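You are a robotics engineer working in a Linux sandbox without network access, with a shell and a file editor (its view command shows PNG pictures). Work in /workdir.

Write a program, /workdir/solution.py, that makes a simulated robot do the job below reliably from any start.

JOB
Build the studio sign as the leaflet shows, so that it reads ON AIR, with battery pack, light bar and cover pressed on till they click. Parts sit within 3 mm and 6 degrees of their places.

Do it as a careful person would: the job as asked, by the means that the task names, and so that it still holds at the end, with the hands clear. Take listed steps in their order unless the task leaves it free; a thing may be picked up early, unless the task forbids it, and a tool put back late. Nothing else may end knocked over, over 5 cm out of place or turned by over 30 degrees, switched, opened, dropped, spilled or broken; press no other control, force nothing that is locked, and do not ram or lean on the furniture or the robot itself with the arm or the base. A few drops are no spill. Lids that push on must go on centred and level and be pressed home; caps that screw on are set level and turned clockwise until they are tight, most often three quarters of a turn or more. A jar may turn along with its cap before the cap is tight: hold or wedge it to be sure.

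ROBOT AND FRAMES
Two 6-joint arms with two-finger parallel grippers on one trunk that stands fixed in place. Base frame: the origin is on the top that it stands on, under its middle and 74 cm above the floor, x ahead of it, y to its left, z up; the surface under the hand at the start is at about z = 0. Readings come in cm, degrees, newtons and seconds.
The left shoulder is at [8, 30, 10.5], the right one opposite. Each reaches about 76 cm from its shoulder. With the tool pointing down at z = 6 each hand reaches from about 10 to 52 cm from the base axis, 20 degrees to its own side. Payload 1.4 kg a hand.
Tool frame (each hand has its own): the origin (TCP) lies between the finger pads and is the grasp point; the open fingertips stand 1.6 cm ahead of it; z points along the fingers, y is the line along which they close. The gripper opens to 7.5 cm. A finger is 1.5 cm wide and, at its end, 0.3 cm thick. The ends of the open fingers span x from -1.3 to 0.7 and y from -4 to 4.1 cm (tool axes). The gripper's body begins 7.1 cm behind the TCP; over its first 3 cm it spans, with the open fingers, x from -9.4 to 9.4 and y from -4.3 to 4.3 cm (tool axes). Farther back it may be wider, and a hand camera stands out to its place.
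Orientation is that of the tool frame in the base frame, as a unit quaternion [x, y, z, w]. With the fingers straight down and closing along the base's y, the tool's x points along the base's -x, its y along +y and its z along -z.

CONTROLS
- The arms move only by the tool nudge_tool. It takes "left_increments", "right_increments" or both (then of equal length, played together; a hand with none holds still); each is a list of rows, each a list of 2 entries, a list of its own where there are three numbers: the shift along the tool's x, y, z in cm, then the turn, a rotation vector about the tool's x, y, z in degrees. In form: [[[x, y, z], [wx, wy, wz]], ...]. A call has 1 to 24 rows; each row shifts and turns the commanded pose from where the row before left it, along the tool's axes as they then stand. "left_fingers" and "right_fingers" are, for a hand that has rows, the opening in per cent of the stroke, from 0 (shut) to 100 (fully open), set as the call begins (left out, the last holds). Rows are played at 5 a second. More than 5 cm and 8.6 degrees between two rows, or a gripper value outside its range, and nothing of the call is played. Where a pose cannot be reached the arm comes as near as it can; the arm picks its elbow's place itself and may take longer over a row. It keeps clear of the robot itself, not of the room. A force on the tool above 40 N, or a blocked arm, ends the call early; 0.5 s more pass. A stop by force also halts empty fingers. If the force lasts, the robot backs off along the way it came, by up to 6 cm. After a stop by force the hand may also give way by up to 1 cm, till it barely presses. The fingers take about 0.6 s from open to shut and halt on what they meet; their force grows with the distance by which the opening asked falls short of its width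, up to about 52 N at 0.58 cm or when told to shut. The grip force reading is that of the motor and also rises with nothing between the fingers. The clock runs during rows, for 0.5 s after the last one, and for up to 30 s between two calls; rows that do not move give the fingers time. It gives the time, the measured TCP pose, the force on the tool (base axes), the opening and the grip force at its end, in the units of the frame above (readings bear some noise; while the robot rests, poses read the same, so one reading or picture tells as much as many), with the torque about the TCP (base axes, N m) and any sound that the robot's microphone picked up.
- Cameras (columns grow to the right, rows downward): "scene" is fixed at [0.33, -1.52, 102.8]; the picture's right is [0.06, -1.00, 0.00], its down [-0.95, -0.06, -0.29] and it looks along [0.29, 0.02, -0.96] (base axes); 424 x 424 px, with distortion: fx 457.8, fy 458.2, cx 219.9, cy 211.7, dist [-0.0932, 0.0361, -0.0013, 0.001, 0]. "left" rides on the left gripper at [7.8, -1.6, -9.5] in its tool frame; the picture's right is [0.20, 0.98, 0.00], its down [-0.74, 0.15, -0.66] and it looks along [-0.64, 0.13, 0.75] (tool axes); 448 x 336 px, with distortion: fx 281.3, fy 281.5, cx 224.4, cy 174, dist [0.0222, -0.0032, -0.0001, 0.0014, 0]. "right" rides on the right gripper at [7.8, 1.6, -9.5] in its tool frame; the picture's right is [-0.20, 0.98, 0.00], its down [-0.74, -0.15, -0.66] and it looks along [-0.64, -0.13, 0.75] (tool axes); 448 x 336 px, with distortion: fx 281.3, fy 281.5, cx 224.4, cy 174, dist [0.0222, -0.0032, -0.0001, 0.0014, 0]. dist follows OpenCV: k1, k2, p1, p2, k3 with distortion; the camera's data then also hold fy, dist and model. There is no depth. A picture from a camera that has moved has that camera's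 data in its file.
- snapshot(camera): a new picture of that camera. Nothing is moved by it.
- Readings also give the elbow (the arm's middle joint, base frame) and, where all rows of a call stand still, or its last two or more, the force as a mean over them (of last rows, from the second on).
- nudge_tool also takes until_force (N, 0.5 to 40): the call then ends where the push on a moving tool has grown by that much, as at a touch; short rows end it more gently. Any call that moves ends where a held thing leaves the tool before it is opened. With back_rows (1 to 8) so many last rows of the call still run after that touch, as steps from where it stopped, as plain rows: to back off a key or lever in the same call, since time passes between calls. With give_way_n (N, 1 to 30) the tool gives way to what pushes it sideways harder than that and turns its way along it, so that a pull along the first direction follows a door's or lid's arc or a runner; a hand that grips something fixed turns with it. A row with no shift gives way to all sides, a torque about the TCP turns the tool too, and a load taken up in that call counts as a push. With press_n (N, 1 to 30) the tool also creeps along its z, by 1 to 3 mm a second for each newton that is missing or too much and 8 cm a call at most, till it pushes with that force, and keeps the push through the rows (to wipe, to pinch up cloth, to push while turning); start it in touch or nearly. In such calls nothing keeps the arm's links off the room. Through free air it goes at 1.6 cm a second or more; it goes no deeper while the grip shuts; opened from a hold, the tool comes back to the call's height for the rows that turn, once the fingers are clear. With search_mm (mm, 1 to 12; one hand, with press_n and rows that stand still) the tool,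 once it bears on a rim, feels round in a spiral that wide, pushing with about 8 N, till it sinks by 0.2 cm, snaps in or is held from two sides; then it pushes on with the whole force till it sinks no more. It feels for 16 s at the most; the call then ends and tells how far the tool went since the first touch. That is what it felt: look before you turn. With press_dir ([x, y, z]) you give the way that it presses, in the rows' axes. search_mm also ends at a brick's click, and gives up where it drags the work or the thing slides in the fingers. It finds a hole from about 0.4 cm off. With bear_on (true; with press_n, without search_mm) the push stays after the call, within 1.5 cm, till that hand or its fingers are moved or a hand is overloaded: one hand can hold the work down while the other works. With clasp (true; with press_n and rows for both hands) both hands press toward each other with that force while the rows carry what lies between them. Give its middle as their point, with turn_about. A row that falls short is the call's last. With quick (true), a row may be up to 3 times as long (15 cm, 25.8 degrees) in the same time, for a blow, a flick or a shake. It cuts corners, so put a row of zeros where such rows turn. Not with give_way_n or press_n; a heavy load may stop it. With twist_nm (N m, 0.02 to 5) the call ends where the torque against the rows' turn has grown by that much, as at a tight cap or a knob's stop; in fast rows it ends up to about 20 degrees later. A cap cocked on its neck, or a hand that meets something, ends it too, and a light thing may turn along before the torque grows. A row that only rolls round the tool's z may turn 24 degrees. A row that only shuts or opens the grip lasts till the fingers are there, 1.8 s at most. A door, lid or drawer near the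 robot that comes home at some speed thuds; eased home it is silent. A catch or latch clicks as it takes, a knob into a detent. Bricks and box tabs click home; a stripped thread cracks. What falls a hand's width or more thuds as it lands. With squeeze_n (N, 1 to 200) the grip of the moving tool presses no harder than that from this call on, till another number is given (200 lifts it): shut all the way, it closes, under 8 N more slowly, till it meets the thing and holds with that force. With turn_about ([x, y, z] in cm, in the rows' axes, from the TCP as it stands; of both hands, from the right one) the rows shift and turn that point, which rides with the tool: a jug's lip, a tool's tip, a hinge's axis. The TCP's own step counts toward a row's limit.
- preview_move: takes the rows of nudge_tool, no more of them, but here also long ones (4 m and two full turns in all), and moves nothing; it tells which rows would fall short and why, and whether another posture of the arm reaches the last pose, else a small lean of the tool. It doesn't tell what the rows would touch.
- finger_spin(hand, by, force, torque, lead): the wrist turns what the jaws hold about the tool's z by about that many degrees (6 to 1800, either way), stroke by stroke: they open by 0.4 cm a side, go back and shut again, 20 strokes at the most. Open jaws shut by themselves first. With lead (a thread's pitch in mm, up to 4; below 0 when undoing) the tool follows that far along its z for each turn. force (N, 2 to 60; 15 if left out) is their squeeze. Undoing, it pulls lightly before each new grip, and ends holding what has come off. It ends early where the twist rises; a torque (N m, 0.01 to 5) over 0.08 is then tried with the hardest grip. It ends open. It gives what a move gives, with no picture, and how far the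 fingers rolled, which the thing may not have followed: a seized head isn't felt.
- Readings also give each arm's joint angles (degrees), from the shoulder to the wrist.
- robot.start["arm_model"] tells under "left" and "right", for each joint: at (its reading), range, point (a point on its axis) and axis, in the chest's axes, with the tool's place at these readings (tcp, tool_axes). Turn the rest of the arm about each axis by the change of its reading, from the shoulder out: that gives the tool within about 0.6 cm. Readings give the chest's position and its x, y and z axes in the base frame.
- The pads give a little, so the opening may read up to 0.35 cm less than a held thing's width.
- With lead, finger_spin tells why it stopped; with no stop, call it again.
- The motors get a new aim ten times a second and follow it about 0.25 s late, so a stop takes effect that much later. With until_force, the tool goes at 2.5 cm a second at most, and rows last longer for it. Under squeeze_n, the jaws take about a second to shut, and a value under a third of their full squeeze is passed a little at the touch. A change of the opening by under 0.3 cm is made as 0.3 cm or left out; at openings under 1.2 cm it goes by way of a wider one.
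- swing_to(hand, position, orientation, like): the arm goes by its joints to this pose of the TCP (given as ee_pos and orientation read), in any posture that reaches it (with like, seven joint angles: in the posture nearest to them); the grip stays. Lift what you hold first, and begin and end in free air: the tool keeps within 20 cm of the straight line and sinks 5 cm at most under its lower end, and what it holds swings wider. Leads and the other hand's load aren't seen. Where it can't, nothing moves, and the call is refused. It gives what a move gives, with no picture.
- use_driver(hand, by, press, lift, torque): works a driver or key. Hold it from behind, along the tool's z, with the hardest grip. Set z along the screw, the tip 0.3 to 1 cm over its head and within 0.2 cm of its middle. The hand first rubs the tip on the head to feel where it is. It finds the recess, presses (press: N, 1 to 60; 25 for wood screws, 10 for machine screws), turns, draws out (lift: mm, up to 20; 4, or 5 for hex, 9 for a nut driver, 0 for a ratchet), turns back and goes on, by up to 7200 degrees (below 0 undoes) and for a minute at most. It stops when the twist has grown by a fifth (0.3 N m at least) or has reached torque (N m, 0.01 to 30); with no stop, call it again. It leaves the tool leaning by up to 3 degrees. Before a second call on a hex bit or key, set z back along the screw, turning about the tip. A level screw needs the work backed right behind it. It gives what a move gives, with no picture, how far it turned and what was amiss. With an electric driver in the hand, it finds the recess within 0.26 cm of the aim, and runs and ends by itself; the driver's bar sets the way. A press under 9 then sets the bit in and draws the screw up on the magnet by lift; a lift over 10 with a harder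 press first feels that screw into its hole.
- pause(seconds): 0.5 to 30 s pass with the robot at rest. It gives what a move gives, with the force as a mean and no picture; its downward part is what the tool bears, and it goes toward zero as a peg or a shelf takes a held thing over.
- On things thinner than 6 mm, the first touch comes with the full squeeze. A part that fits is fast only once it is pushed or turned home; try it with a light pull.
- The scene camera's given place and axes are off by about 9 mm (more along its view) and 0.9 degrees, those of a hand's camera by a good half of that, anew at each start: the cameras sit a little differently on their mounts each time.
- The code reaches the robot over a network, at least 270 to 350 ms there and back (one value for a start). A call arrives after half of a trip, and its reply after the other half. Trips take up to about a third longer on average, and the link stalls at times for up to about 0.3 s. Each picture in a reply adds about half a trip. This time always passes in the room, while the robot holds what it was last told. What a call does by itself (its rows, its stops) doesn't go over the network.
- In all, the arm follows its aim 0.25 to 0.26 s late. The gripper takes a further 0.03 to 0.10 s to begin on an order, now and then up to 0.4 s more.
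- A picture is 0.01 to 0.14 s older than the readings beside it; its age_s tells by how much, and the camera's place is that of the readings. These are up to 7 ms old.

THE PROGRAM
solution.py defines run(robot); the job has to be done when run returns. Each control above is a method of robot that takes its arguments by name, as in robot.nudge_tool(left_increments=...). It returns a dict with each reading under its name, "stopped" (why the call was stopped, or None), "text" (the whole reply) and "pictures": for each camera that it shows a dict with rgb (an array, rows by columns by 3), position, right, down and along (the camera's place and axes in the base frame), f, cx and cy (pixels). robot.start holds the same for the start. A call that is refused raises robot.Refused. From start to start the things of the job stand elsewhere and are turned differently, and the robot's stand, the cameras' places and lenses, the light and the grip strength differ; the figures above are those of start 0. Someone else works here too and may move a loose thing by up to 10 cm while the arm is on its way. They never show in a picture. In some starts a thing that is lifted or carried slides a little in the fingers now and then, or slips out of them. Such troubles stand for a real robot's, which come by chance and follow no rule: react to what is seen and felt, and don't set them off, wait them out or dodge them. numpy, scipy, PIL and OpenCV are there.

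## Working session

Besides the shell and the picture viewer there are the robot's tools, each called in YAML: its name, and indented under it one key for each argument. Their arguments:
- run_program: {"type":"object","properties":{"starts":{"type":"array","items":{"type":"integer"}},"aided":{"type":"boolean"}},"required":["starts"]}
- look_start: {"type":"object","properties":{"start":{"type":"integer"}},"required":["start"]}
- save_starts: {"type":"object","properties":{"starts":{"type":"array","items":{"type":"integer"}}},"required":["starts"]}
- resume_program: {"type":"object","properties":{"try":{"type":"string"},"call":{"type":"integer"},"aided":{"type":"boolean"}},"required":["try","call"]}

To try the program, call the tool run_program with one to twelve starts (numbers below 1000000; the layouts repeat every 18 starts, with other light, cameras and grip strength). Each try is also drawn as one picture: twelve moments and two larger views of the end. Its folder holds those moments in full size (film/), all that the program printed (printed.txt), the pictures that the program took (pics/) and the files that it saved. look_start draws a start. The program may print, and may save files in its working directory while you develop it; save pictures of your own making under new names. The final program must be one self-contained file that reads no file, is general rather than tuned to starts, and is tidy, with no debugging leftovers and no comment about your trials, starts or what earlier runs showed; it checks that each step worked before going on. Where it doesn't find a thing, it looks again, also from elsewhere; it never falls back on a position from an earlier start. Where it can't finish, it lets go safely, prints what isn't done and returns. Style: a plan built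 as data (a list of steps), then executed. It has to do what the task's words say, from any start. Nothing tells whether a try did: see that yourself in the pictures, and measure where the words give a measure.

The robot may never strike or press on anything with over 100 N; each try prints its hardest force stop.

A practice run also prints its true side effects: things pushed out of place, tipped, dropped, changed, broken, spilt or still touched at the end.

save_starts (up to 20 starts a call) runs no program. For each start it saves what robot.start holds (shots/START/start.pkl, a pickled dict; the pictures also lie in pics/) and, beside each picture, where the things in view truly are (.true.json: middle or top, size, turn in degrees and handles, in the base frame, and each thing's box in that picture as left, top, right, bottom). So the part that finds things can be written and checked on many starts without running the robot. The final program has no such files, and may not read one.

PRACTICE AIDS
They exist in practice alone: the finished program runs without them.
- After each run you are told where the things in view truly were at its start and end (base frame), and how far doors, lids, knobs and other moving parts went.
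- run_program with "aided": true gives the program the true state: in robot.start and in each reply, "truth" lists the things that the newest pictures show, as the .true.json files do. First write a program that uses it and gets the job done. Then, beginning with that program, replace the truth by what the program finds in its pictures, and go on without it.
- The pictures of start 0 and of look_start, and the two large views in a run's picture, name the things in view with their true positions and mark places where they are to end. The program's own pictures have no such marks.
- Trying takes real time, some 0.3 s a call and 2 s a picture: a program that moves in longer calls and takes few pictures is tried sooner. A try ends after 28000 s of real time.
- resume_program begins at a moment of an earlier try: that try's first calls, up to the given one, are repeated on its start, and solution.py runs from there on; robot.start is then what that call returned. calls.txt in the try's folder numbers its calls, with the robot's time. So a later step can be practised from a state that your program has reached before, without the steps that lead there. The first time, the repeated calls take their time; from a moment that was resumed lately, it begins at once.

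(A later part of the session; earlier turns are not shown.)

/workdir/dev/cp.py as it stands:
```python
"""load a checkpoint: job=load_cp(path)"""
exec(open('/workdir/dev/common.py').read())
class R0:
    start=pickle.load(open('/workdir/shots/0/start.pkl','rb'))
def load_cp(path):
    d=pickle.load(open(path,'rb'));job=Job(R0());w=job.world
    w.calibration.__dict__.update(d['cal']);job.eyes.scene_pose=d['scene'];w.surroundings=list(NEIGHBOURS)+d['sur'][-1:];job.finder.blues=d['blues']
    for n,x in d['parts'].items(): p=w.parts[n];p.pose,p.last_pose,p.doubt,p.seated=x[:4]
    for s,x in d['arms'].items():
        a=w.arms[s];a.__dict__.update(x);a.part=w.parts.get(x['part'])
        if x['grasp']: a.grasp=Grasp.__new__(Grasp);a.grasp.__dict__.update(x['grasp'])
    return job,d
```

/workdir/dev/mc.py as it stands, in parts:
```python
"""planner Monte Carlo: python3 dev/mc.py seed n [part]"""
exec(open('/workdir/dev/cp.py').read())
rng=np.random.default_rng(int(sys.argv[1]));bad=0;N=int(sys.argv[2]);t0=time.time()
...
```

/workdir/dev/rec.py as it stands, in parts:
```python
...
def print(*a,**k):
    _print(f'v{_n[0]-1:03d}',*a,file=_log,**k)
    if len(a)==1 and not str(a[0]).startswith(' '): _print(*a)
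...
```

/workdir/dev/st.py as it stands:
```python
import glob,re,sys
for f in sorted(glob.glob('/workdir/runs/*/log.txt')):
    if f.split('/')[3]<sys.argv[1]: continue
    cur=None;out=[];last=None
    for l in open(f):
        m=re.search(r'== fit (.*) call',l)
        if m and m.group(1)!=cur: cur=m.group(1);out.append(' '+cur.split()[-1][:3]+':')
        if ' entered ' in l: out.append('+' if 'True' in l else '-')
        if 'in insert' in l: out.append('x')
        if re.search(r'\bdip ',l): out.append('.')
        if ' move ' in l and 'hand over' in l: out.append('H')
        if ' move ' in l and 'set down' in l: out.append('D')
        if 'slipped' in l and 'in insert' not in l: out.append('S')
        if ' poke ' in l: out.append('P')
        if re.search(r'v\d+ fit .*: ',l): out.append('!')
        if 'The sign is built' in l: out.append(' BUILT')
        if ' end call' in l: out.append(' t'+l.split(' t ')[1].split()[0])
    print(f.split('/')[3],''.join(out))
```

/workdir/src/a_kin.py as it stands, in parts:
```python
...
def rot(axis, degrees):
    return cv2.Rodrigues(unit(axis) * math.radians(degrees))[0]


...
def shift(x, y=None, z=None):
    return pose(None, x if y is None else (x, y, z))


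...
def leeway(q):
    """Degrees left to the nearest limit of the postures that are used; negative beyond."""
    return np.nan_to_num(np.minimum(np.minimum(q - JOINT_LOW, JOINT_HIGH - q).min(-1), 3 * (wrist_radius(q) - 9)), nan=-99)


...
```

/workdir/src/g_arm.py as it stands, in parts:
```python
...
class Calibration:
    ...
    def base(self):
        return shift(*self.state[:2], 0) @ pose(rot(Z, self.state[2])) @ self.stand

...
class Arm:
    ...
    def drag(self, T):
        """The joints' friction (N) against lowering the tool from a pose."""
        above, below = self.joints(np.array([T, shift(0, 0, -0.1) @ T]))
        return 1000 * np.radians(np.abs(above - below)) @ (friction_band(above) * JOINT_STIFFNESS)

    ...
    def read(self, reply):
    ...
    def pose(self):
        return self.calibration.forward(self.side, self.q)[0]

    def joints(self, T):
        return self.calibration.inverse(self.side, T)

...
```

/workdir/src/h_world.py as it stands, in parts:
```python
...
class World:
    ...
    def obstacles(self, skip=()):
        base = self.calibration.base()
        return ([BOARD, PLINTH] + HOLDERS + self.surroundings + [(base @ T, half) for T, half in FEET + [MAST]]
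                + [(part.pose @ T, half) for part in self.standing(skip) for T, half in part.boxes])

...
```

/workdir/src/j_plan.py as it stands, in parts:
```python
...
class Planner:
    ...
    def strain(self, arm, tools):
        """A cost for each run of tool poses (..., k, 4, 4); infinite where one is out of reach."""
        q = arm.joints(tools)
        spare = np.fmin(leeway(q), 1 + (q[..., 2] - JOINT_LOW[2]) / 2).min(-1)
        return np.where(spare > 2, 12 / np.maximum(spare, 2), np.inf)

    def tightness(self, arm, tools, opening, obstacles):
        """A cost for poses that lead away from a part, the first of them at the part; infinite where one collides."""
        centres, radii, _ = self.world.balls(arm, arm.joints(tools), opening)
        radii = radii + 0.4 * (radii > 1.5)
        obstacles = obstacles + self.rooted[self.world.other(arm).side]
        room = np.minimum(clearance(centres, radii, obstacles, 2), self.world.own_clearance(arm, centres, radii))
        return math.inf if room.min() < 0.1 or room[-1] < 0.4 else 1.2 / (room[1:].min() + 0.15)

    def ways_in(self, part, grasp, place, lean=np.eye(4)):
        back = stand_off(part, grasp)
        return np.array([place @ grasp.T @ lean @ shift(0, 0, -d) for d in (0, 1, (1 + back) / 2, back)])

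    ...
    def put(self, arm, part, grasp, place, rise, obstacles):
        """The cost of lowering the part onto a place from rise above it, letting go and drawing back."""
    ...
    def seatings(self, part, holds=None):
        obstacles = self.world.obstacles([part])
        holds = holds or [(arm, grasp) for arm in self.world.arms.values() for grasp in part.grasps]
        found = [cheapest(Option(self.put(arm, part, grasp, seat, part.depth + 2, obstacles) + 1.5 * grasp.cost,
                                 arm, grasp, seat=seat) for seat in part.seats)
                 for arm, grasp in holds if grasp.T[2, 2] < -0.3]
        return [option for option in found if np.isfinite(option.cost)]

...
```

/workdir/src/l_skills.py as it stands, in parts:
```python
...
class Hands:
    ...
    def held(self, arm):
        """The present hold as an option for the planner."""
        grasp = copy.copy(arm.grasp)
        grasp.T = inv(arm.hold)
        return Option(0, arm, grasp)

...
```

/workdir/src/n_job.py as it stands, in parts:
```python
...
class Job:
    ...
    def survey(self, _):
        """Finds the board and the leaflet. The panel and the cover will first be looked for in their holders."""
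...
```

```bash
cd /workdir; python3 dev/st.py 042 | cut -c1-220; grep -A130 "== fit red panel" runs/042_start312/log.txt | cut -c1-220 | head -120
```

```text
042_start300  pac:D.+ bar:H+ O:.+ N:HH.+ R:D.+ I:.+ A:.+ pan:+ cov:+ BUILT t1048.5
042_start302  pac:.+ bar:H+P O:H.+ N:H.+ R:D...+ I:H...+ A:..+ pan:+ cov:+ BUILT t996.1
042_start310  pac:.+ bar:H+++!H+!+ O:H.+ N:..+ R:D.+ I:..+ A:..+ pan:+ cov:+ BUILT t1163.6
042_start311  pac:..+ bar:+ O:..+ N:..+ R:D...+ I:.+ A:.+ pan:+ cov:+ BUILT t885.2
042_start312  pac:..+ bar:H+ O:.+ N:.+ R:D.+ I:..+ A:..+ pan:H---!D!!!!!!!!!!! t1165.6
042_start313  pac:..+ bar:!H+ O:...+ N:.+ R:D.+ I:.+ A:H..+ pan:+ cov:!+ BUILT t881.0
042_start314  t35.7
042_start315  pac:!..+ bar:H+P O:.+ N:..+ R:H.+ I:.+ A:H.+ pan:+ cov:+ BUILT t998.6
042_start316  pac:.+ bar:H---!D+++!D!!!!!!!!!! t873.6
042_start317  pac:.+ bar:HH+ O:D.+ N:S!!!!!!!!!!!! t2449.6
042_start318  pac:DS!H........-.....+ bar:H+P O:.+ N:HS!H.+ R:D.+ I:.+ A:.+ pan:+ cov:S!+ BUILT t1269.2
042_start319  pac:...+ bar:!H!HH!D+P O:.+ N:D...+ R:D.+ I:.+ A:.+ pan:+ cov:+ BUILT t1075.2
v079 == fit red panel call 302 t None cpu 88
v080  pick right hand over 15.4 0.4 [ 0.5   0.   -0.87] 699.1
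v081    sight 0.88 | panel up[ 0.   -0.07  1.  ] m10.5 e0.65 c0.58 s0.41 [-0.01  0.1  -0.04 -0.64  0.15 -0.32] truth[ 0.01 -0.02  0.02] y0 t3
v081   closed 0.4 0.34 [ 0.02 -0.03 -0.01  0.53 -0.13 -0.06]
v081  move right hand over 14.3 [ 0.5   0.   -0.87] 715.8
v083   hold 0.00 0.00 fit 0.76 [-0.03 -0.08  0.09  0.32 -0.14 -0.61] truth[-0.16 -0.18 -0.12] y92 t18
v084   hand-over 0.82 fit 0.85 [-0.27 -0.27 -0.05 -1.03 -0.23 -0.5 ] truth[ 0.01  0.09 -0.27] y92 t17
v084   closed 0.4 0.34 [ 0.11 -0.04  0.08 -0.17 -0.04 -0.48]
v084  move left seat 6.7 [-0.87  0.   -0.5 ] 742.3
v084   seat at call 323
v086   hold 0.84 0.70 fit 0.77 [ 0.    0.1   0.16 -0.9   0.38  0.04] truth[ 0.1   0.2  -0.09] y93 t2
v088   hold 0.85 0.69 fit 0.74 [-0.1  -0.04  0.03  0.57  0.03  0.06] truth[ 0.03  0.2  -0.14] y92 t4
v088      hover [ 0.26 -0.48  0.16  0.36 -1.11  2.17]
v088      touch [ 0.13 -0.55  0.06  0.25 -1.16  2.23]
v088      rub 0 [ 0.01 -0.62  0.03  0.14 -1.22  2.34] w 0.40 F 1.3 [0. 0. 0. 0. 0. 0.]
v088      rub 0 [ 0.02 -0.47  0.04  0.18 -1.46  2.57] w 0.76 F 1.5 [-0.08  0.36  0.   -0.08  0.    0.  ]
v088      rub 0 [-0.13 -0.25  0.05  0.04 -1.42  2.56] w 0.73 F 1.8 [-0.17  0.33  0.   -0.17  0.    0.  ]
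v088      rub 0 [-0.29  0.19 -0.06 -0.06 -1.48  2.7 ] w 0.81 F 2.2 [-0.18  0.41  0.   -0.18  0.    0.  ]
v088      rub 0 [-0.41 -0.24 -0.06 -0.26 -0.3   2.48] w 0.89 F 2.7 [-0.11  0.34  0.   -0.11  0.    0.  ]
v088      rub 0 [-0.42  0.24 -0.33 -0.17 -1.46  2.61] w 1.00 F 3.2 [0.02 0.44 0.   0.02 0.   0.  ]
v088      rub 0 [-0.42 -0.39 -0.52 -0.23 -0.08  2.34] w 1.05 F 3.4 [0.16 0.38 0.   0.16 0.   0.  ]
v088      rub 0 [-0.4   0.27 -0.82 -0.05 -1.55  2.72] w 1.19 F 3.4 [0.29 0.53 0.   0.29 0.   0.  ]
v088      hover [-0.41  0.01 -0.07 -0.23 -0.55  2.73]
v088      touch [-0.2  -0.71  0.39 -0.1  -0.77  2.56]
v088      rub 1 [-0.09 -0.72  0.18 -0.   -0.91  2.19] w 0.40 F 0.3 [0. 0. 0. 0. 0. 0.]
v088   entered False 804.4 truth[0.82 0.6  9.35] y91 t4
v090   hold 0.81 0.69 fit 0.71 [ 0.34  0.07 -0.29 -0.06  1.49  0.38] truth[ 0.05  0.04 -0.12] y91 t4
v092   hold 0.82 0.73 fit 0.69 [ 0.03  0.01 -0.01  0.1   0.02  0.15] truth[ 0.   -0.02 -0.07] y91 t5
v092      hover [ 0.26 -0.46  0.14  0.37 -0.99  2.29]
v092      touch [ 0.18 -0.51  0.05  0.3  -1.02  2.32]
v092      rub 0 [ 0.16 -0.52  0.03  0.28 -1.03  2.33] w 0.40 F 1.2 [0. 0. 0. 0. 0. 0.]
v092      rub 0 [ 0.14 -0.03  0.01  0.28 -1.05  2.31] w 0.54 F 1.5 [-0.15  0.14  0.   -0.15  0.    0.  ]
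v092      rub 0 [-0.17 -1.01  0.04 -0.04 -0.87  2.4 ] w 0.18 F 1.8 [-0.3  0.5  0.  -0.3  0.   0. ]
v092   entered False 821.9 truth[1.12 0.4  9.65] y90 t6
v094   hold 0.77 0.73 fit 0.66 [-0.02 -0.01 -0.09 -0.15  0.14 -0.25] truth[ 0.08 -0.06 -0.09] y90 t6
v096   hold 0.81 0.71 fit 0.71 [ 0.05 -0.    0.07 -0.06 -0.01 -0.14] truth[ 0.01 -0.03 -0.04] y92 t5
v096      hover [ 0.22 -0.3   0.15  0.31 -0.79  2.15]
v096      touch [ 0.07 -0.36 -0.1   0.18 -0.75  2.07]
v096      rub 0 [ 0.06 -0.35 -0.1   0.17 -0.74  2.08] w 0.40 F 1.2 [0. 0. 0. 0. 0. 0.]
v096      rub 0 [ 0.06  0.15 -0.2   0.2  -0.8   2.15] w 0.45 F 1.5 [-0.11  0.05  0.   -0.11  0.    0.  ]
v096      rub 0 [-0.07 -0.14 -0.12  0.04 -0.12  2.11] w 0.53 F 1.8 [-0.21 -0.03  0.   -0.21  0.    0.  ]
v096      rub 0 [-0.01  0.21 -0.22  0.13 -0.67  2.16] w 0.60 F 2.1 [-0.25  0.04  0.   -0.25  0.    0.  ]
v096      rub 0 [-0.22 -0.2  -0.11 -0.11  0.15  2.1 ] w 0.70 F 2.5 [-0.32 -0.06  0.   -0.32  0.    0.  ]
v096      rub 0 [-0.23  0.24 -0.28 -0.07 -0.76  2.21] w 0.80 F 3.1 [-0.28  0.04  0.   -0.28  0.    0.  ]
v096      rub 0 [-0.33 -0.25 -0.24 -0.2   0.44  2.12] w 0.93 F 3.3 [-0.24 -0.08  0.   -0.24  0.    0.  ]
v096      rub 0 [-0.3   0.27 -0.44 -0.1  -0.88  2.35] w 1.07 F 3.3 [-0.15  0.06  0.   -0.15  0.    0.  ]
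v096      rub 0 [-0.43 -0.31 -0.45 -0.26  0.8   2.15] w 1.21 F 3.3 [-0.07 -0.08  0.   -0.07  0.    0.  ]
v096      hover [-0.29 -0.14 -0.25 -0.16  0.02  2.21]
v096      touch [-0.05 -0.44  0.34  0.03 -0.18  2.2 ]
v096      rub 1 [-0.04 -0.42  0.32  0.04 -0.16  2.16] w 0.40 F 0.4 [0. 0. 0. 0. 0. 0.]
v096      rub 1 [-0.32 -0.99  0.12 -0.23 -0.39  2.08] w 0.57 F 0.5 [ 0.    0.   -0.86  0.    0.17 -1.  ]
v096      rub 1 [-0.69 -0.72 -0.22 -0.56 -0.74  2.15] w 0.50 F 0.6 [ 0.    0.   -1.    0.    0.23 -1.  ]
v096      rub 1 [-0.58 -1.12 -0.12 -0.46 -0.21  2.04] w 0.63 F 0.7 [ 0.    0.   -1.    0.    0.36 -1.  ]
v096      rub 1 [-0.85 -0.82 -0.35 -0.72 -0.64  2.  ] w 0.66 F 0.8 [ 0.    0.   -1.    0.    0.32 -1.  ]
v096      rub 1 [-0.63 -1.19 -0.19 -0.51 -0.09  1.86] w 0.78 F 1.0 [ 0.    0.   -1.    0.    0.44 -1.  ]
v096      rub 1 [-0.98 -0.74 -0.59 -0.86 -0.66  1.71] w 0.85 F 1.0 [ 0.    0.   -1.    0.    0.37 -1.  ]
v096      rub 1 [-0.53 -1.31 -0.3  -0.42 -0.02  1.55] w 0.98 F 1.0 [ 0.    0.   -1.    0.    0.49 -1.  ]
v096      rub 1 [-0.45 -0.8  -0.56 -0.37 -0.85  1.39] w 1.01 F 1.0 [ 0.    0.   -1.    0.    0.46 -1.  ]
v096   entered False 887.5 truth[0.82 0.   8.95] y90 t6
v096 fit red panel: the red panel did not go into its place
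v096 == fit red panel call 391 t 889.2 cpu 96
v096  move left set down 12.5 [-0.87  0.   -0.5 ] 889.2
v098   hold 0.84 0.00 fit 0.77 [-0.22 -0.19 -0.22  0.62  0.23 -0.63] truth[ 0.07 -0.08 -0.39] y53 t4
v098   down [-0.05 -0.27  0.87 -0.94  0.85  0.62]
v098  pick left seat 9.8 0.4 [-0.87  0.   -0.5 ] 911.3
v099    sight 0.67 | panel up[ 0. -0.  1.] m-0.5 e0.06 c-0.27 s0.08 [-0.09  0.05  0.   -0.01 -0.01  4.72] truth[ 3.79 -2.35 -3.15] y67 t84
v099 fit red panel: the red panel is not as it was
v099 == fit red panel call 402 t None cpu 98
v101    inspect right 0.00 [-19.    20.5    4.25] | panel up[0.06 1.   0.02] m16.9 e0.96 c1.00 s0.14 | panel up[-0.06  1.   -0.02] m16.9 e0.96 c1.00 s0.14 f0.88
v102    inspect left 0.74 [-15.84  18.99   0.26] | panel up[0.04 1.   0.08] m39.7 e0.76 c0.86 s0.88 | panel up[-0.03  1.   -0.08] m38.2 e0.74 c0.86 s0.88 f0.66
v103    inspect left 0.73 [-15.19  18.25   1.  ] | panel up[0.06 0.99 0.11] m64.5 e0.91 c0.86 s1.00 | panel up[-0.02  1.   -0.08] m53.7 e0.77 c0.89 s0.90 f0.94
v103   found red panel credit 1.00 truth[-0.01 -0.03 -0.14] y67 t84
v103 fit red panel: no way to take the red panel to its place
v103 == fit red panel call 413 t None cpu 103
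v105    inspect left 0.75 [-15.29  18.23   1.24] | panel up[0.04 0.99 0.09] m53.0 e0.77 c0.84 s0.97 | panel up[-0.04  0.99 -0.1 ] m52.3 e0.77 c0.84 s0.97 f0.85
v106    inspect left 0.72 [-15.33  18.26   1.05] | panel up[0.04 1.   0.09] m40.3 e0.74 c0.67 s0.81 | panel up[-0.06  1.   -0.06] m38.2 e0.75 c0.66 s0.80 f0.84
v107    inspect right 0.66 [-15.43  18.24   1.13] | panel up[0.03 0.99 0.14] m59.9 e0.80 c0.90 s0.99 | panel up[-0.03  0.99 -0.13] m59.2 e0.80 c0.89 s0.99 f0.83
v108    inspect right 0.76 [-15.35  18.37   1.13] | panel up[0.06 0.99 0.13] m52.7 e0.77 c0.90 s1.00 | panel up[-0.07  0.99 -0.12] m51.9 e0.76 c0.90 s1.00 f0.69
v108   found red panel credit 0.31 truth[ 0.15 -0.16  0.27] y67 t84
v110    inspect right 0.73 [-15.13  18.21   0.2 ] | panel up[-0.04  0.98 -0.2 ] m53.2 e0.80 c0.83 s0.83 | panel up[0.04 0.99 0.1 ] m53.2 e0.82 c0.68 s0.97 f0.96
v111    inspect right 0.70 [-15.23  17.85   0.4 ] | panel up[-0.02  0.99 -0.14] m59.2 e0.83 c0.89 s0.98 | panel up[0.02 0.99 0.14] m59.1 e0.83 c0.89 s0.98 f0.81
v112    inspect right 0.73 [-15.33  18.36   1.14] | panel up[-0.04  0.99 -0.13] m45.4 e0.85 c0.64 s0.99 | panel up[0.04 0.99 0.09] m43.7 e0.87 c0.63 s0.99 f0.82
v113    inspect right 0.73 [-15.39  18.24   1.09] | panel up[-0.04  1.   -0.08] m49.2 e0.83 c0.83 s0.98 | panel up[-0.01  1.    0.  ] m23.6 e0.27 c0.91 s0.93 f0.69
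v115    inspect right 0.73 [-14.8  18.8   0.2] | panel up[0.04 0.98 0.19] m54.3 e0.80 c0.83 s0.85 | panel up[-0.04  0.98 -0.19] m54.2 e0.80 c0.83 s0.85 f0.96
v116    inspect right 0.71 [-15.25  17.88   0.46] | panel up[0.06 0.99 0.15] m50.4 e0.80 c0.90 s0.78 | panel up[-0.    1.    0.01] m27.5 e0.85 c0.90 s0.47 f0.83
v117    inspect right 0.71 [-15.47  18.1    1.14] | panel up[0.04 0.99 0.11] m52.4 e0.89 c0.72 s1.00 | panel up[-0.    1.    0.01] m27.3 e0.41 c0.77 s0.98 f0.70
v117   found red panel credit 1.00 truth[ 0.14 -0.06  0.02] y67 t84
v117 fit red panel: no way to take the red panel to its place
v117 == fit red panel call 446 t None cpu 124
v119    inspect right 0.69 [-15.44  18.26   1.08] | panel up[0.03 0.99 0.13] m58.3 e0.80 c0.89 s0.98 | panel up[-0.03  0.99 -0.14] m57.5 e0.81 c0.88 s0.98 f0.83
v120    inspect right 0.69 [-15.36  18.33   1.1 ] | panel up[0.04 0.99 0.12] m40.4 e0.74 c0.54 s0.97 | panel up[0.05 0.98 0.22] m36.5 e0.83 c0.56 s0.78 f0.88
v120   found red panel credit 1.00 truth[ 0.13 -0.06 -0.  ] y67 t84
v120 fit red panel: no way to take the red panel to its place
v120 == fit red panel call 452 t None cpu 128
v122    inspect right 0.69 [-15.43  18.26   1.1 ] | panel up[0.04 0.99 0.13] m59.4 e0.80 c0.89 s0.98 | panel up[-0.    0.01  1.  ] m18.3 e0.16 c0.68 s0.88 f0.83
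v122   found red panel credit 1.00 truth[ 0.06 -0.13 -0.01] y67 t84
v122 fit red panel: no way to take the red panel to its place
v122 == fit red panel call 456 t None cpu 130
v124    inspect right 0.70 [-15.36  18.33   1.11] | panel up[0.03 0.99 0.14] m58.2 e0.81 c0.88 s0.98 | panel up[-0.06  1.   -0.07] m43.1 e0.64 c0.87 s0.86 f0.82
v124   found red panel credit 1.00 truth[ 0.04 -0.14 -0.02] y67 t84
v124 fit red panel: no way to take the red panel to its place
v124 == fit red panel call 459 t None cpu 132
v126    inspect right 0.69 [-15.34  18.34   1.12] | panel up[0.03 0.99 0.14] m58.9 e0.80 c0.89 s0.98 | panel up[-0.  1.  0.] m20.3 e0.26 c0.81 s0.59 f0.82
v126   found red panel credit 1.00 truth[ 0.04 -0.18 -0.01] y67 t84
v126 fit red panel: no way to take the red panel to its place
v126 == fit red panel call 462 t None cpu 134
v128    inspect right 0.69 [-15.34  18.38   1.11] | panel up[0.03 0.99 0.14] m58.9 e0.81 c0.89 s0.98 | panel up[-0.02  0.99 -0.14] m57.3 e0.81 c0.89 s0.98 f0.82
v129    inspect right 0.70 [-15.34  18.37   1.13] | panel up[-0.03  1.   -0.1 ] m44.6 e0.75 c0.72 s0.98 | panel up[0.05 0.99 0.11] m42.8 e0.75 c0.65 s0.98 f0.84
v130    inspect right 0.69 [-15.26  18.34   1.01] | panel up[-0.04  0.99 -0.09] m47.0 e0.75 c0.68 s0.98 | panel up[-0.04  0.98 -0.2 ] m38.5 e0.82 c0.62 s0.80 f0.87
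v130   found red panel credit 1.00 truth[ 0.08 -0.06 -0.  ] y67 t84
v130 fit red panel: no way to take the red panel to its place
v130 == fit red panel call 470 t None cpu 139
v132    inspect right 0.69 [-15.38  18.26   1.1 ] | panel up[-0.03  0.99 -0.14] m58.4 e0.82 c0.89 s0.98 | panel up[0.02 0.99 0.14] m57.4 e0.82 c0.89 s0.98 f0.82
v133    inspect right 0.71 [-15.35  18.37   1.11] | panel up[-0.03  0.99 -0.1 ] m51.9 e0.83 c0.66 s0.97 | panel up[-0.01  1.    0.07] m20.4 e0.40 c0.80 s0.54 f0.93
v133   found red panel credit 1.00 truth[ 0.07 -0.11 -0.03] y67 t84
v133 fit red panel: no way to take the red panel to its place
v133 == fit red panel call 477 t None cpu 143
v135    inspect right 0.68 [-15.37  18.31   1.13] | panel up[-0.03  0.99 -0.14] m58.5 e0.81 c0.89 s0.98 | panel up[0.02 0.99 0.14] m58.3 e0.82 c0.89 s0.98 f0.82
v136    inspect right 0.72 [-15.34  18.37   1.13] | panel up[-0.03  0.99 -0.1 ] m51.9 e0.83 c0.69 s0.98 | panel up[ 0.  1. -0.] m16.7 e0.25 c0.81 s0.54 f0.93
v136   found red panel credit 1.00 truth[ 0.05 -0.12 -0.02] y67 t84
```

```bash
cd /workdir; export OMP_NUM_THREADS=1 OPENBLAS_NUM_THREADS=1; grep -h -A3 "== fit red panel" runs/0[34]*/log.txt | grep pick | awk '{$1="";print}' | sort | uniq -c | sort -k5 -n | cut -c1-70 | tail -32; cat > /tmp/t2.py <<'E'
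exec(open('/workdir/dev/cp.py').read())
job,d=load_cp('/workdir/runs/042_start312/cp_0302.pkl')
w=job.world;P=w.parts['red panel'];pl=job.planner
print(w.calibration.base(),w.calibration.state.round(1))
pl.survey()
for o in sorted(pl.seatings(P),key=lambda o:o.cost): print(o.arm.side,round(o.cost,1),o.grasp.T[:3,2],o.grasp.T[:3,3],o.grasp.T[:3,0])
arm=w.arms['right']
print()
for g in P.grasps:
  for seat in P.seats[:1]:
    down = np.array([shift(0, 0, h) @ seat @ g.T for h in (0, 1, (P.depth+2) / 2, P.depth+2)])
    q=arm.joints(np.vstack([down,pl.ways_in(P,g,seat)]))
    if leeway(q).min()>-4: print(g.T[:3,2],g.T[:3,3],g.T[:3,0],leeway(q),q[3],arm.drag(down[-1]),pl.put(arm,P,g,seat,P.depth+2,w.obstacles([P])))
E
python3 /tmp/t2.py
```

```text
      1  pick right seat 3.7 0.4 [ 0.5 0. -0.87] 834.3
      1  pick right seat 3.8 0.4 [ 0.5 0. -0.87] 1703.5
      1  pick right seat 3.9 0.4 [ 0.5 0. -0.87] 666.2
      1  pick right seat 3.9 0.4 [ 0.5 0. -0.87] 725.9
      1  pick right seat 3.9 0.4 [ 0.5 0. -0.87] 734.0
      1  pick right seat 3.9 0.4 [ 0.5 0. -0.87] 750.6
      1  pick right seat 3.9 0.4 [ 0.5 0. -0.87] 802.2
      1  pick right seat 3.9 0.4 [ 0.5 0. -0.87] 857.2
      1  pick right seat 3.9 0.4 [ 0.5 0. -0.87] 936.1
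      1  pick right seat 3.9 0.4 [-0.5 0. -0.87] 649.0
      1  pick right seat 3.9 0.4 [-0.5 0. -0.87] 701.1
      1  pick right seat 4.0 0.4 [ 0.5 0. -0.87] 688.9
      1  pick right seat 4.0 0.4 [ 0.5 0. -0.87] 845.1
      1  pick right seat 4.1 0.4 [ 0.5 0. -0.87] 707.6
      1  pick right seat 4.1 0.4 [-0.5 0. -0.87] 590.0
      1  pick right seat 4.1 0.4 [-0.5 0. -0.87] 765.9
      1  pick left seat 4.2 0.4 [ 0.5 0. -0.87] 871.8
      1  pick right seat 4.4 0.4 [ 0.26 0. -0.97] 758.7
      1  pick right seat 4.4 0.4 [ 0.5 0. -0.87] 747.3
      1  pick right seat 4.4 0.4 [-0.26 0. -0.97] 784.7
      1  pick right seat 4.6 0.4 [ 0.5 0. -0.87] 991.5
      1  pick right seat 4.9 0.4 [ 0.5 0. -0.87] 1057.0
      1  pick right seat 4.9 0.4 [ 0.5 0. -0.87] 725.0
      1  pick right seat 5.9 0.4 [ 0.26 0. -0.97] 783.7
      1  pick right seat 6.0 0.4 [ 0.26 0. -0.97] 2122.3
      1  pick right seat 6.8 0.4 [ 0.26 0. -0.97] 858.5
      1  pick right seat 7.1 0.4 [ 0.26 0. -0.97] 780.8
      1  pick right seat 7.4 0.4 [ 0.5 0. -0.87] 664.5
      1  pick right seat 7.5 0.4 [-0.5 0. -0.87] 785.7
      1  pick right seat 7.8 0.4 [ 0.5 0. -0.87] 694.0
      1  pick right seat 12.9 0.4 [-0.5 0. -0.87] 845.5
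      1  pick right seat 14.3 0.4 [-0.5 0. -0.87] 825.9
[[  1.     0.02   0.   -36.17]
 [ -0.02   1.     0.    24.32]
 [  0.     0.     1.     0.  ]
 [  0.     0.     0.     1.  ]] [-2.1 -0.3 -0.3 -1.4  0.2  0.3  1.1  0.2  1.1  0.   0.   0.   0.   0.  -0.   2.  -0.1 -0.5 -2.1  3.9  2.6  0.1 -0.2  0.3 -0.3  0.1  0.2]
left 6.6 [ 0.87  0.   -0.5 ] [-4.46  0.    7.39] [-0.5   0.   -0.87]
left 6.6 [-0.87  0.   -0.5 ] [4.46 0.   7.39] [ 0.5   0.   -0.87]
left 10.3 [ 0.71  0.   -0.71] [-7.24  0.    7.65] [-0.71  0.   -0.71]
left 10.3 [-0.71  0.   -0.71] [7.24 0.   7.65] [ 0.71  0.   -0.71]
left 10.3 [ 0.87  0.   -0.5 ] [-7.46  0.    7.39] [-0.5   0.   -0.87]
left 10.3 [-0.87  0.   -0.5 ] [7.46 0.   7.39] [ 0.5   0.   -0.87]
left 11.8 [ 0.71  0.   -0.71] [-4.24  0.    7.65] [-0.71  0.   -0.71]
left 11.8 [-0.71  0.   -0.71] [4.24 0.   7.65] [ 0.71  0.   -0.71]

[-0.71  0.   -0.71] [-4.76  0.    7.65] [ 0.71  0.   -0.71] [24.12 21.75 11.85 -0.03 24.12 20.71  8.84 -2.5 ] [  4.02  -9.5   99.54  88.03  41.21 -85.97] 8.188730820300183 inf
[-0.5   0.   -0.87] [-5.07  0.    7.81] [ 0.87  0.   -0.5 ] [24.03 21.72 11.96  0.02 24.03 21.33 11.83  2.4 ] [ 14.97  -7.79  93.8   87.98  57.24 -74.72] 8.979994142284866 inf
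[-0.26  0.   -0.97] [-5.44  0.    7.86] [ 0.97  0.   -0.26] [21.01 18.71  8.95 -3.23 21.01 18.64 10.29  1.97] [ 25.62  -3.04  87.93  91.23  72.6  -65.57] 9.520770624764259 inf
[-0.26  0.   -0.97] [-5.73  0.    7.94] [-0.97  0.    0.26] [20.63 18.28  8.41 -3.51 20.63 18.18  9.67  1.34] [ 6.7  -8.28 97.68 91.51 71.13 94.97] 8.337360389619434 inf
[-0.5   0.   -0.87] [-5.33  0.    7.96] [-0.87  0.    0.5 ] [22.42 21.32 11.17 -0.83 22.42 20.96 11.34  2.1 ] [ -3.39  -8.9  104.46  88.83  56.03  84.23] 7.327795780575606 inf
[-0.71  0.   -0.71] [-4.97  0.    7.86] [-0.71  0.    0.71] [19.18 20.71 11.74 -0.57 19.18 20.93 10.42  0.32] [-11.18  -6.32 110.85  88.57  41.92  72.71] 6.058302197743821 inf
[-0.87  0.   -0.5 ] [-4.69  0.    7.65] [-0.5   0.    0.87] [17.32 17.32  9.41 -3.23 17.32 18.21  6.75 -3.25] [-16.07  -0.35 116.51  91.23  29.32  58.61] 5.893362621386873 inf
```

```bash
cd /workdir; export OMP_NUM_THREADS=1 OPENBLAS_NUM_THREADS=1; cat > /tmp/t3.py <<'E'
exec(open('/workdir/dev/cp.py').read())
print([ (j['range']) for j in R0.start['arm_model']['right']['joints']] if 'joints' in R0.start['arm_model']['right'] else R0.start['arm_model']['right'])
job,d=load_cp('/workdir/runs/042_start312/cp_0391.pkl')
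w=job.world;P=w.parts['red panel'];pl=job.planner;pl.survey()
arm=w.arms['left'];g=job.hands.held(arm).grasp
for seat in P.seats:
    down = np.array([shift(0, 0, h) @ seat @ g.T for h in (0, 1, (P.depth+2) / 2, P.depth+2)]);away=pl.ways_in(P,g,seat)
    q=arm.joints(np.vstack([down,away]));print(leeway(q),q[0],pl.strain(arm,np.vstack([down,away])))
    if np.isfinite(q).all(): print(pl.tightness(arm,away,1.4,w.obstacles([P])),pl.tightness(arm,down,.4,w.obstacles([P])),g.T)
job,d=load_cp('/workdir/runs/042_start312/cp_0302.pkl');w=job.world;P=w.parts['red panel'];arm=w.arms['right']
for g in P.grasps:
  for seat in P.seats[:1]:
    q=arm.joints(np.array([shift(0,0,P.depth+2)@seat@pose(rot(X,a))@g.T for a in (-6,-4,-2,0,2,4,6)]))
    if leeway(q)[3]>-4: print(g.T[:3,2],g.T[:3,3],leeway(q))
E
python3 /tmp/t3.py
```

```text
{'at': [0.49, 25.92, 0.0, 73.75, 81.45, 89.08, 0.84], 'range': [[-148.0, 173.0], [-88.0, 118.0], [0.0, 0.0], [2.0, 175.0], [-88.0, 88.0], [2.0, 178.0], [-118.0, 118.0]], 'point': [[6.0, -30.0, -4.09], [8.0, -29.98, 0.0], [8.0, -29.98, 0.0], [19.54, -29.88, 23.75], [44.7, -29.67, 25.55], [48.5, -29.64, 18.07], [44.48, -29.61, 14.62]], 'axis': [[0.0, 0.0, 1.0], [-0.0086, 1.0, 0.0], [0.0, 0.0, 0.0], [-0.0086, 1.0, 0.0], [-0.0086, 1.0, 0.0], [-0.9998, -0.0086, 0.0196], [-0.0198, 0.0159, -0.9997]], 'slides': [False, False, False, False, False, False, False], 'tcp': [39.83, -29.38, 1.61], 'tool_axes': [[-0.9998, 0.0061, 0.0199], [0.0064, 0.9999, 0.0158], [-0.0198, 0.0159, -0.9997]]}
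[-99. -99. -99. -99. -99. -99. -99. -99.] [ 73.82    nan    nan    nan 104.97 171.35] inf
[49.56 50.85 51.3  49.79 49.56 47.98 43.06 39.23] [ 60.43  24.58 100.44  -5.26  63.3  -15.86] 0.46341066943245046
inf inf [[ 0.47 -0.01 -0.88  4.44]
 [ 0.   -1.    0.01  0.05]
 [-0.88 -0.01 -0.47  7.3 ]
 [ 0.    0.    0.    1.  ]]
[-0.71  0.   -0.71] [-4.76  0.    7.65] [-5.41 -3.61 -1.82 -0.03  1.75  3.53  5.3 ]
[-0.5   0.   -0.87] [-5.07  0.    7.81] [-5.81 -3.85 -1.91  0.02  1.95  3.85  5.74]
[-0.26  0.   -0.97] [-5.44  0.    7.86] [-9.04 -7.08 -5.14 -3.23 -1.34  0.52  2.36]
[-0.26  0.   -0.97] [-5.73  0.    7.94] [-8.67 -6.94 -5.22 -3.51 -1.81 -0.11  1.58]
[-0.5   0.   -0.87] [-5.33  0.    7.96] [-5.6  -4.01 -2.42 -0.83  0.76  2.34  3.91]
[-0.71  0.   -0.71] [-4.97  0.    7.86] [-4.68 -3.3  -1.94 -0.57  0.79  2.16  3.51]
[-0.87  0.   -0.5 ] [-4.69  0.    7.65] [-6.4  -5.34 -4.28 -3.23 -2.18 -1.14 -0.1 ]
```

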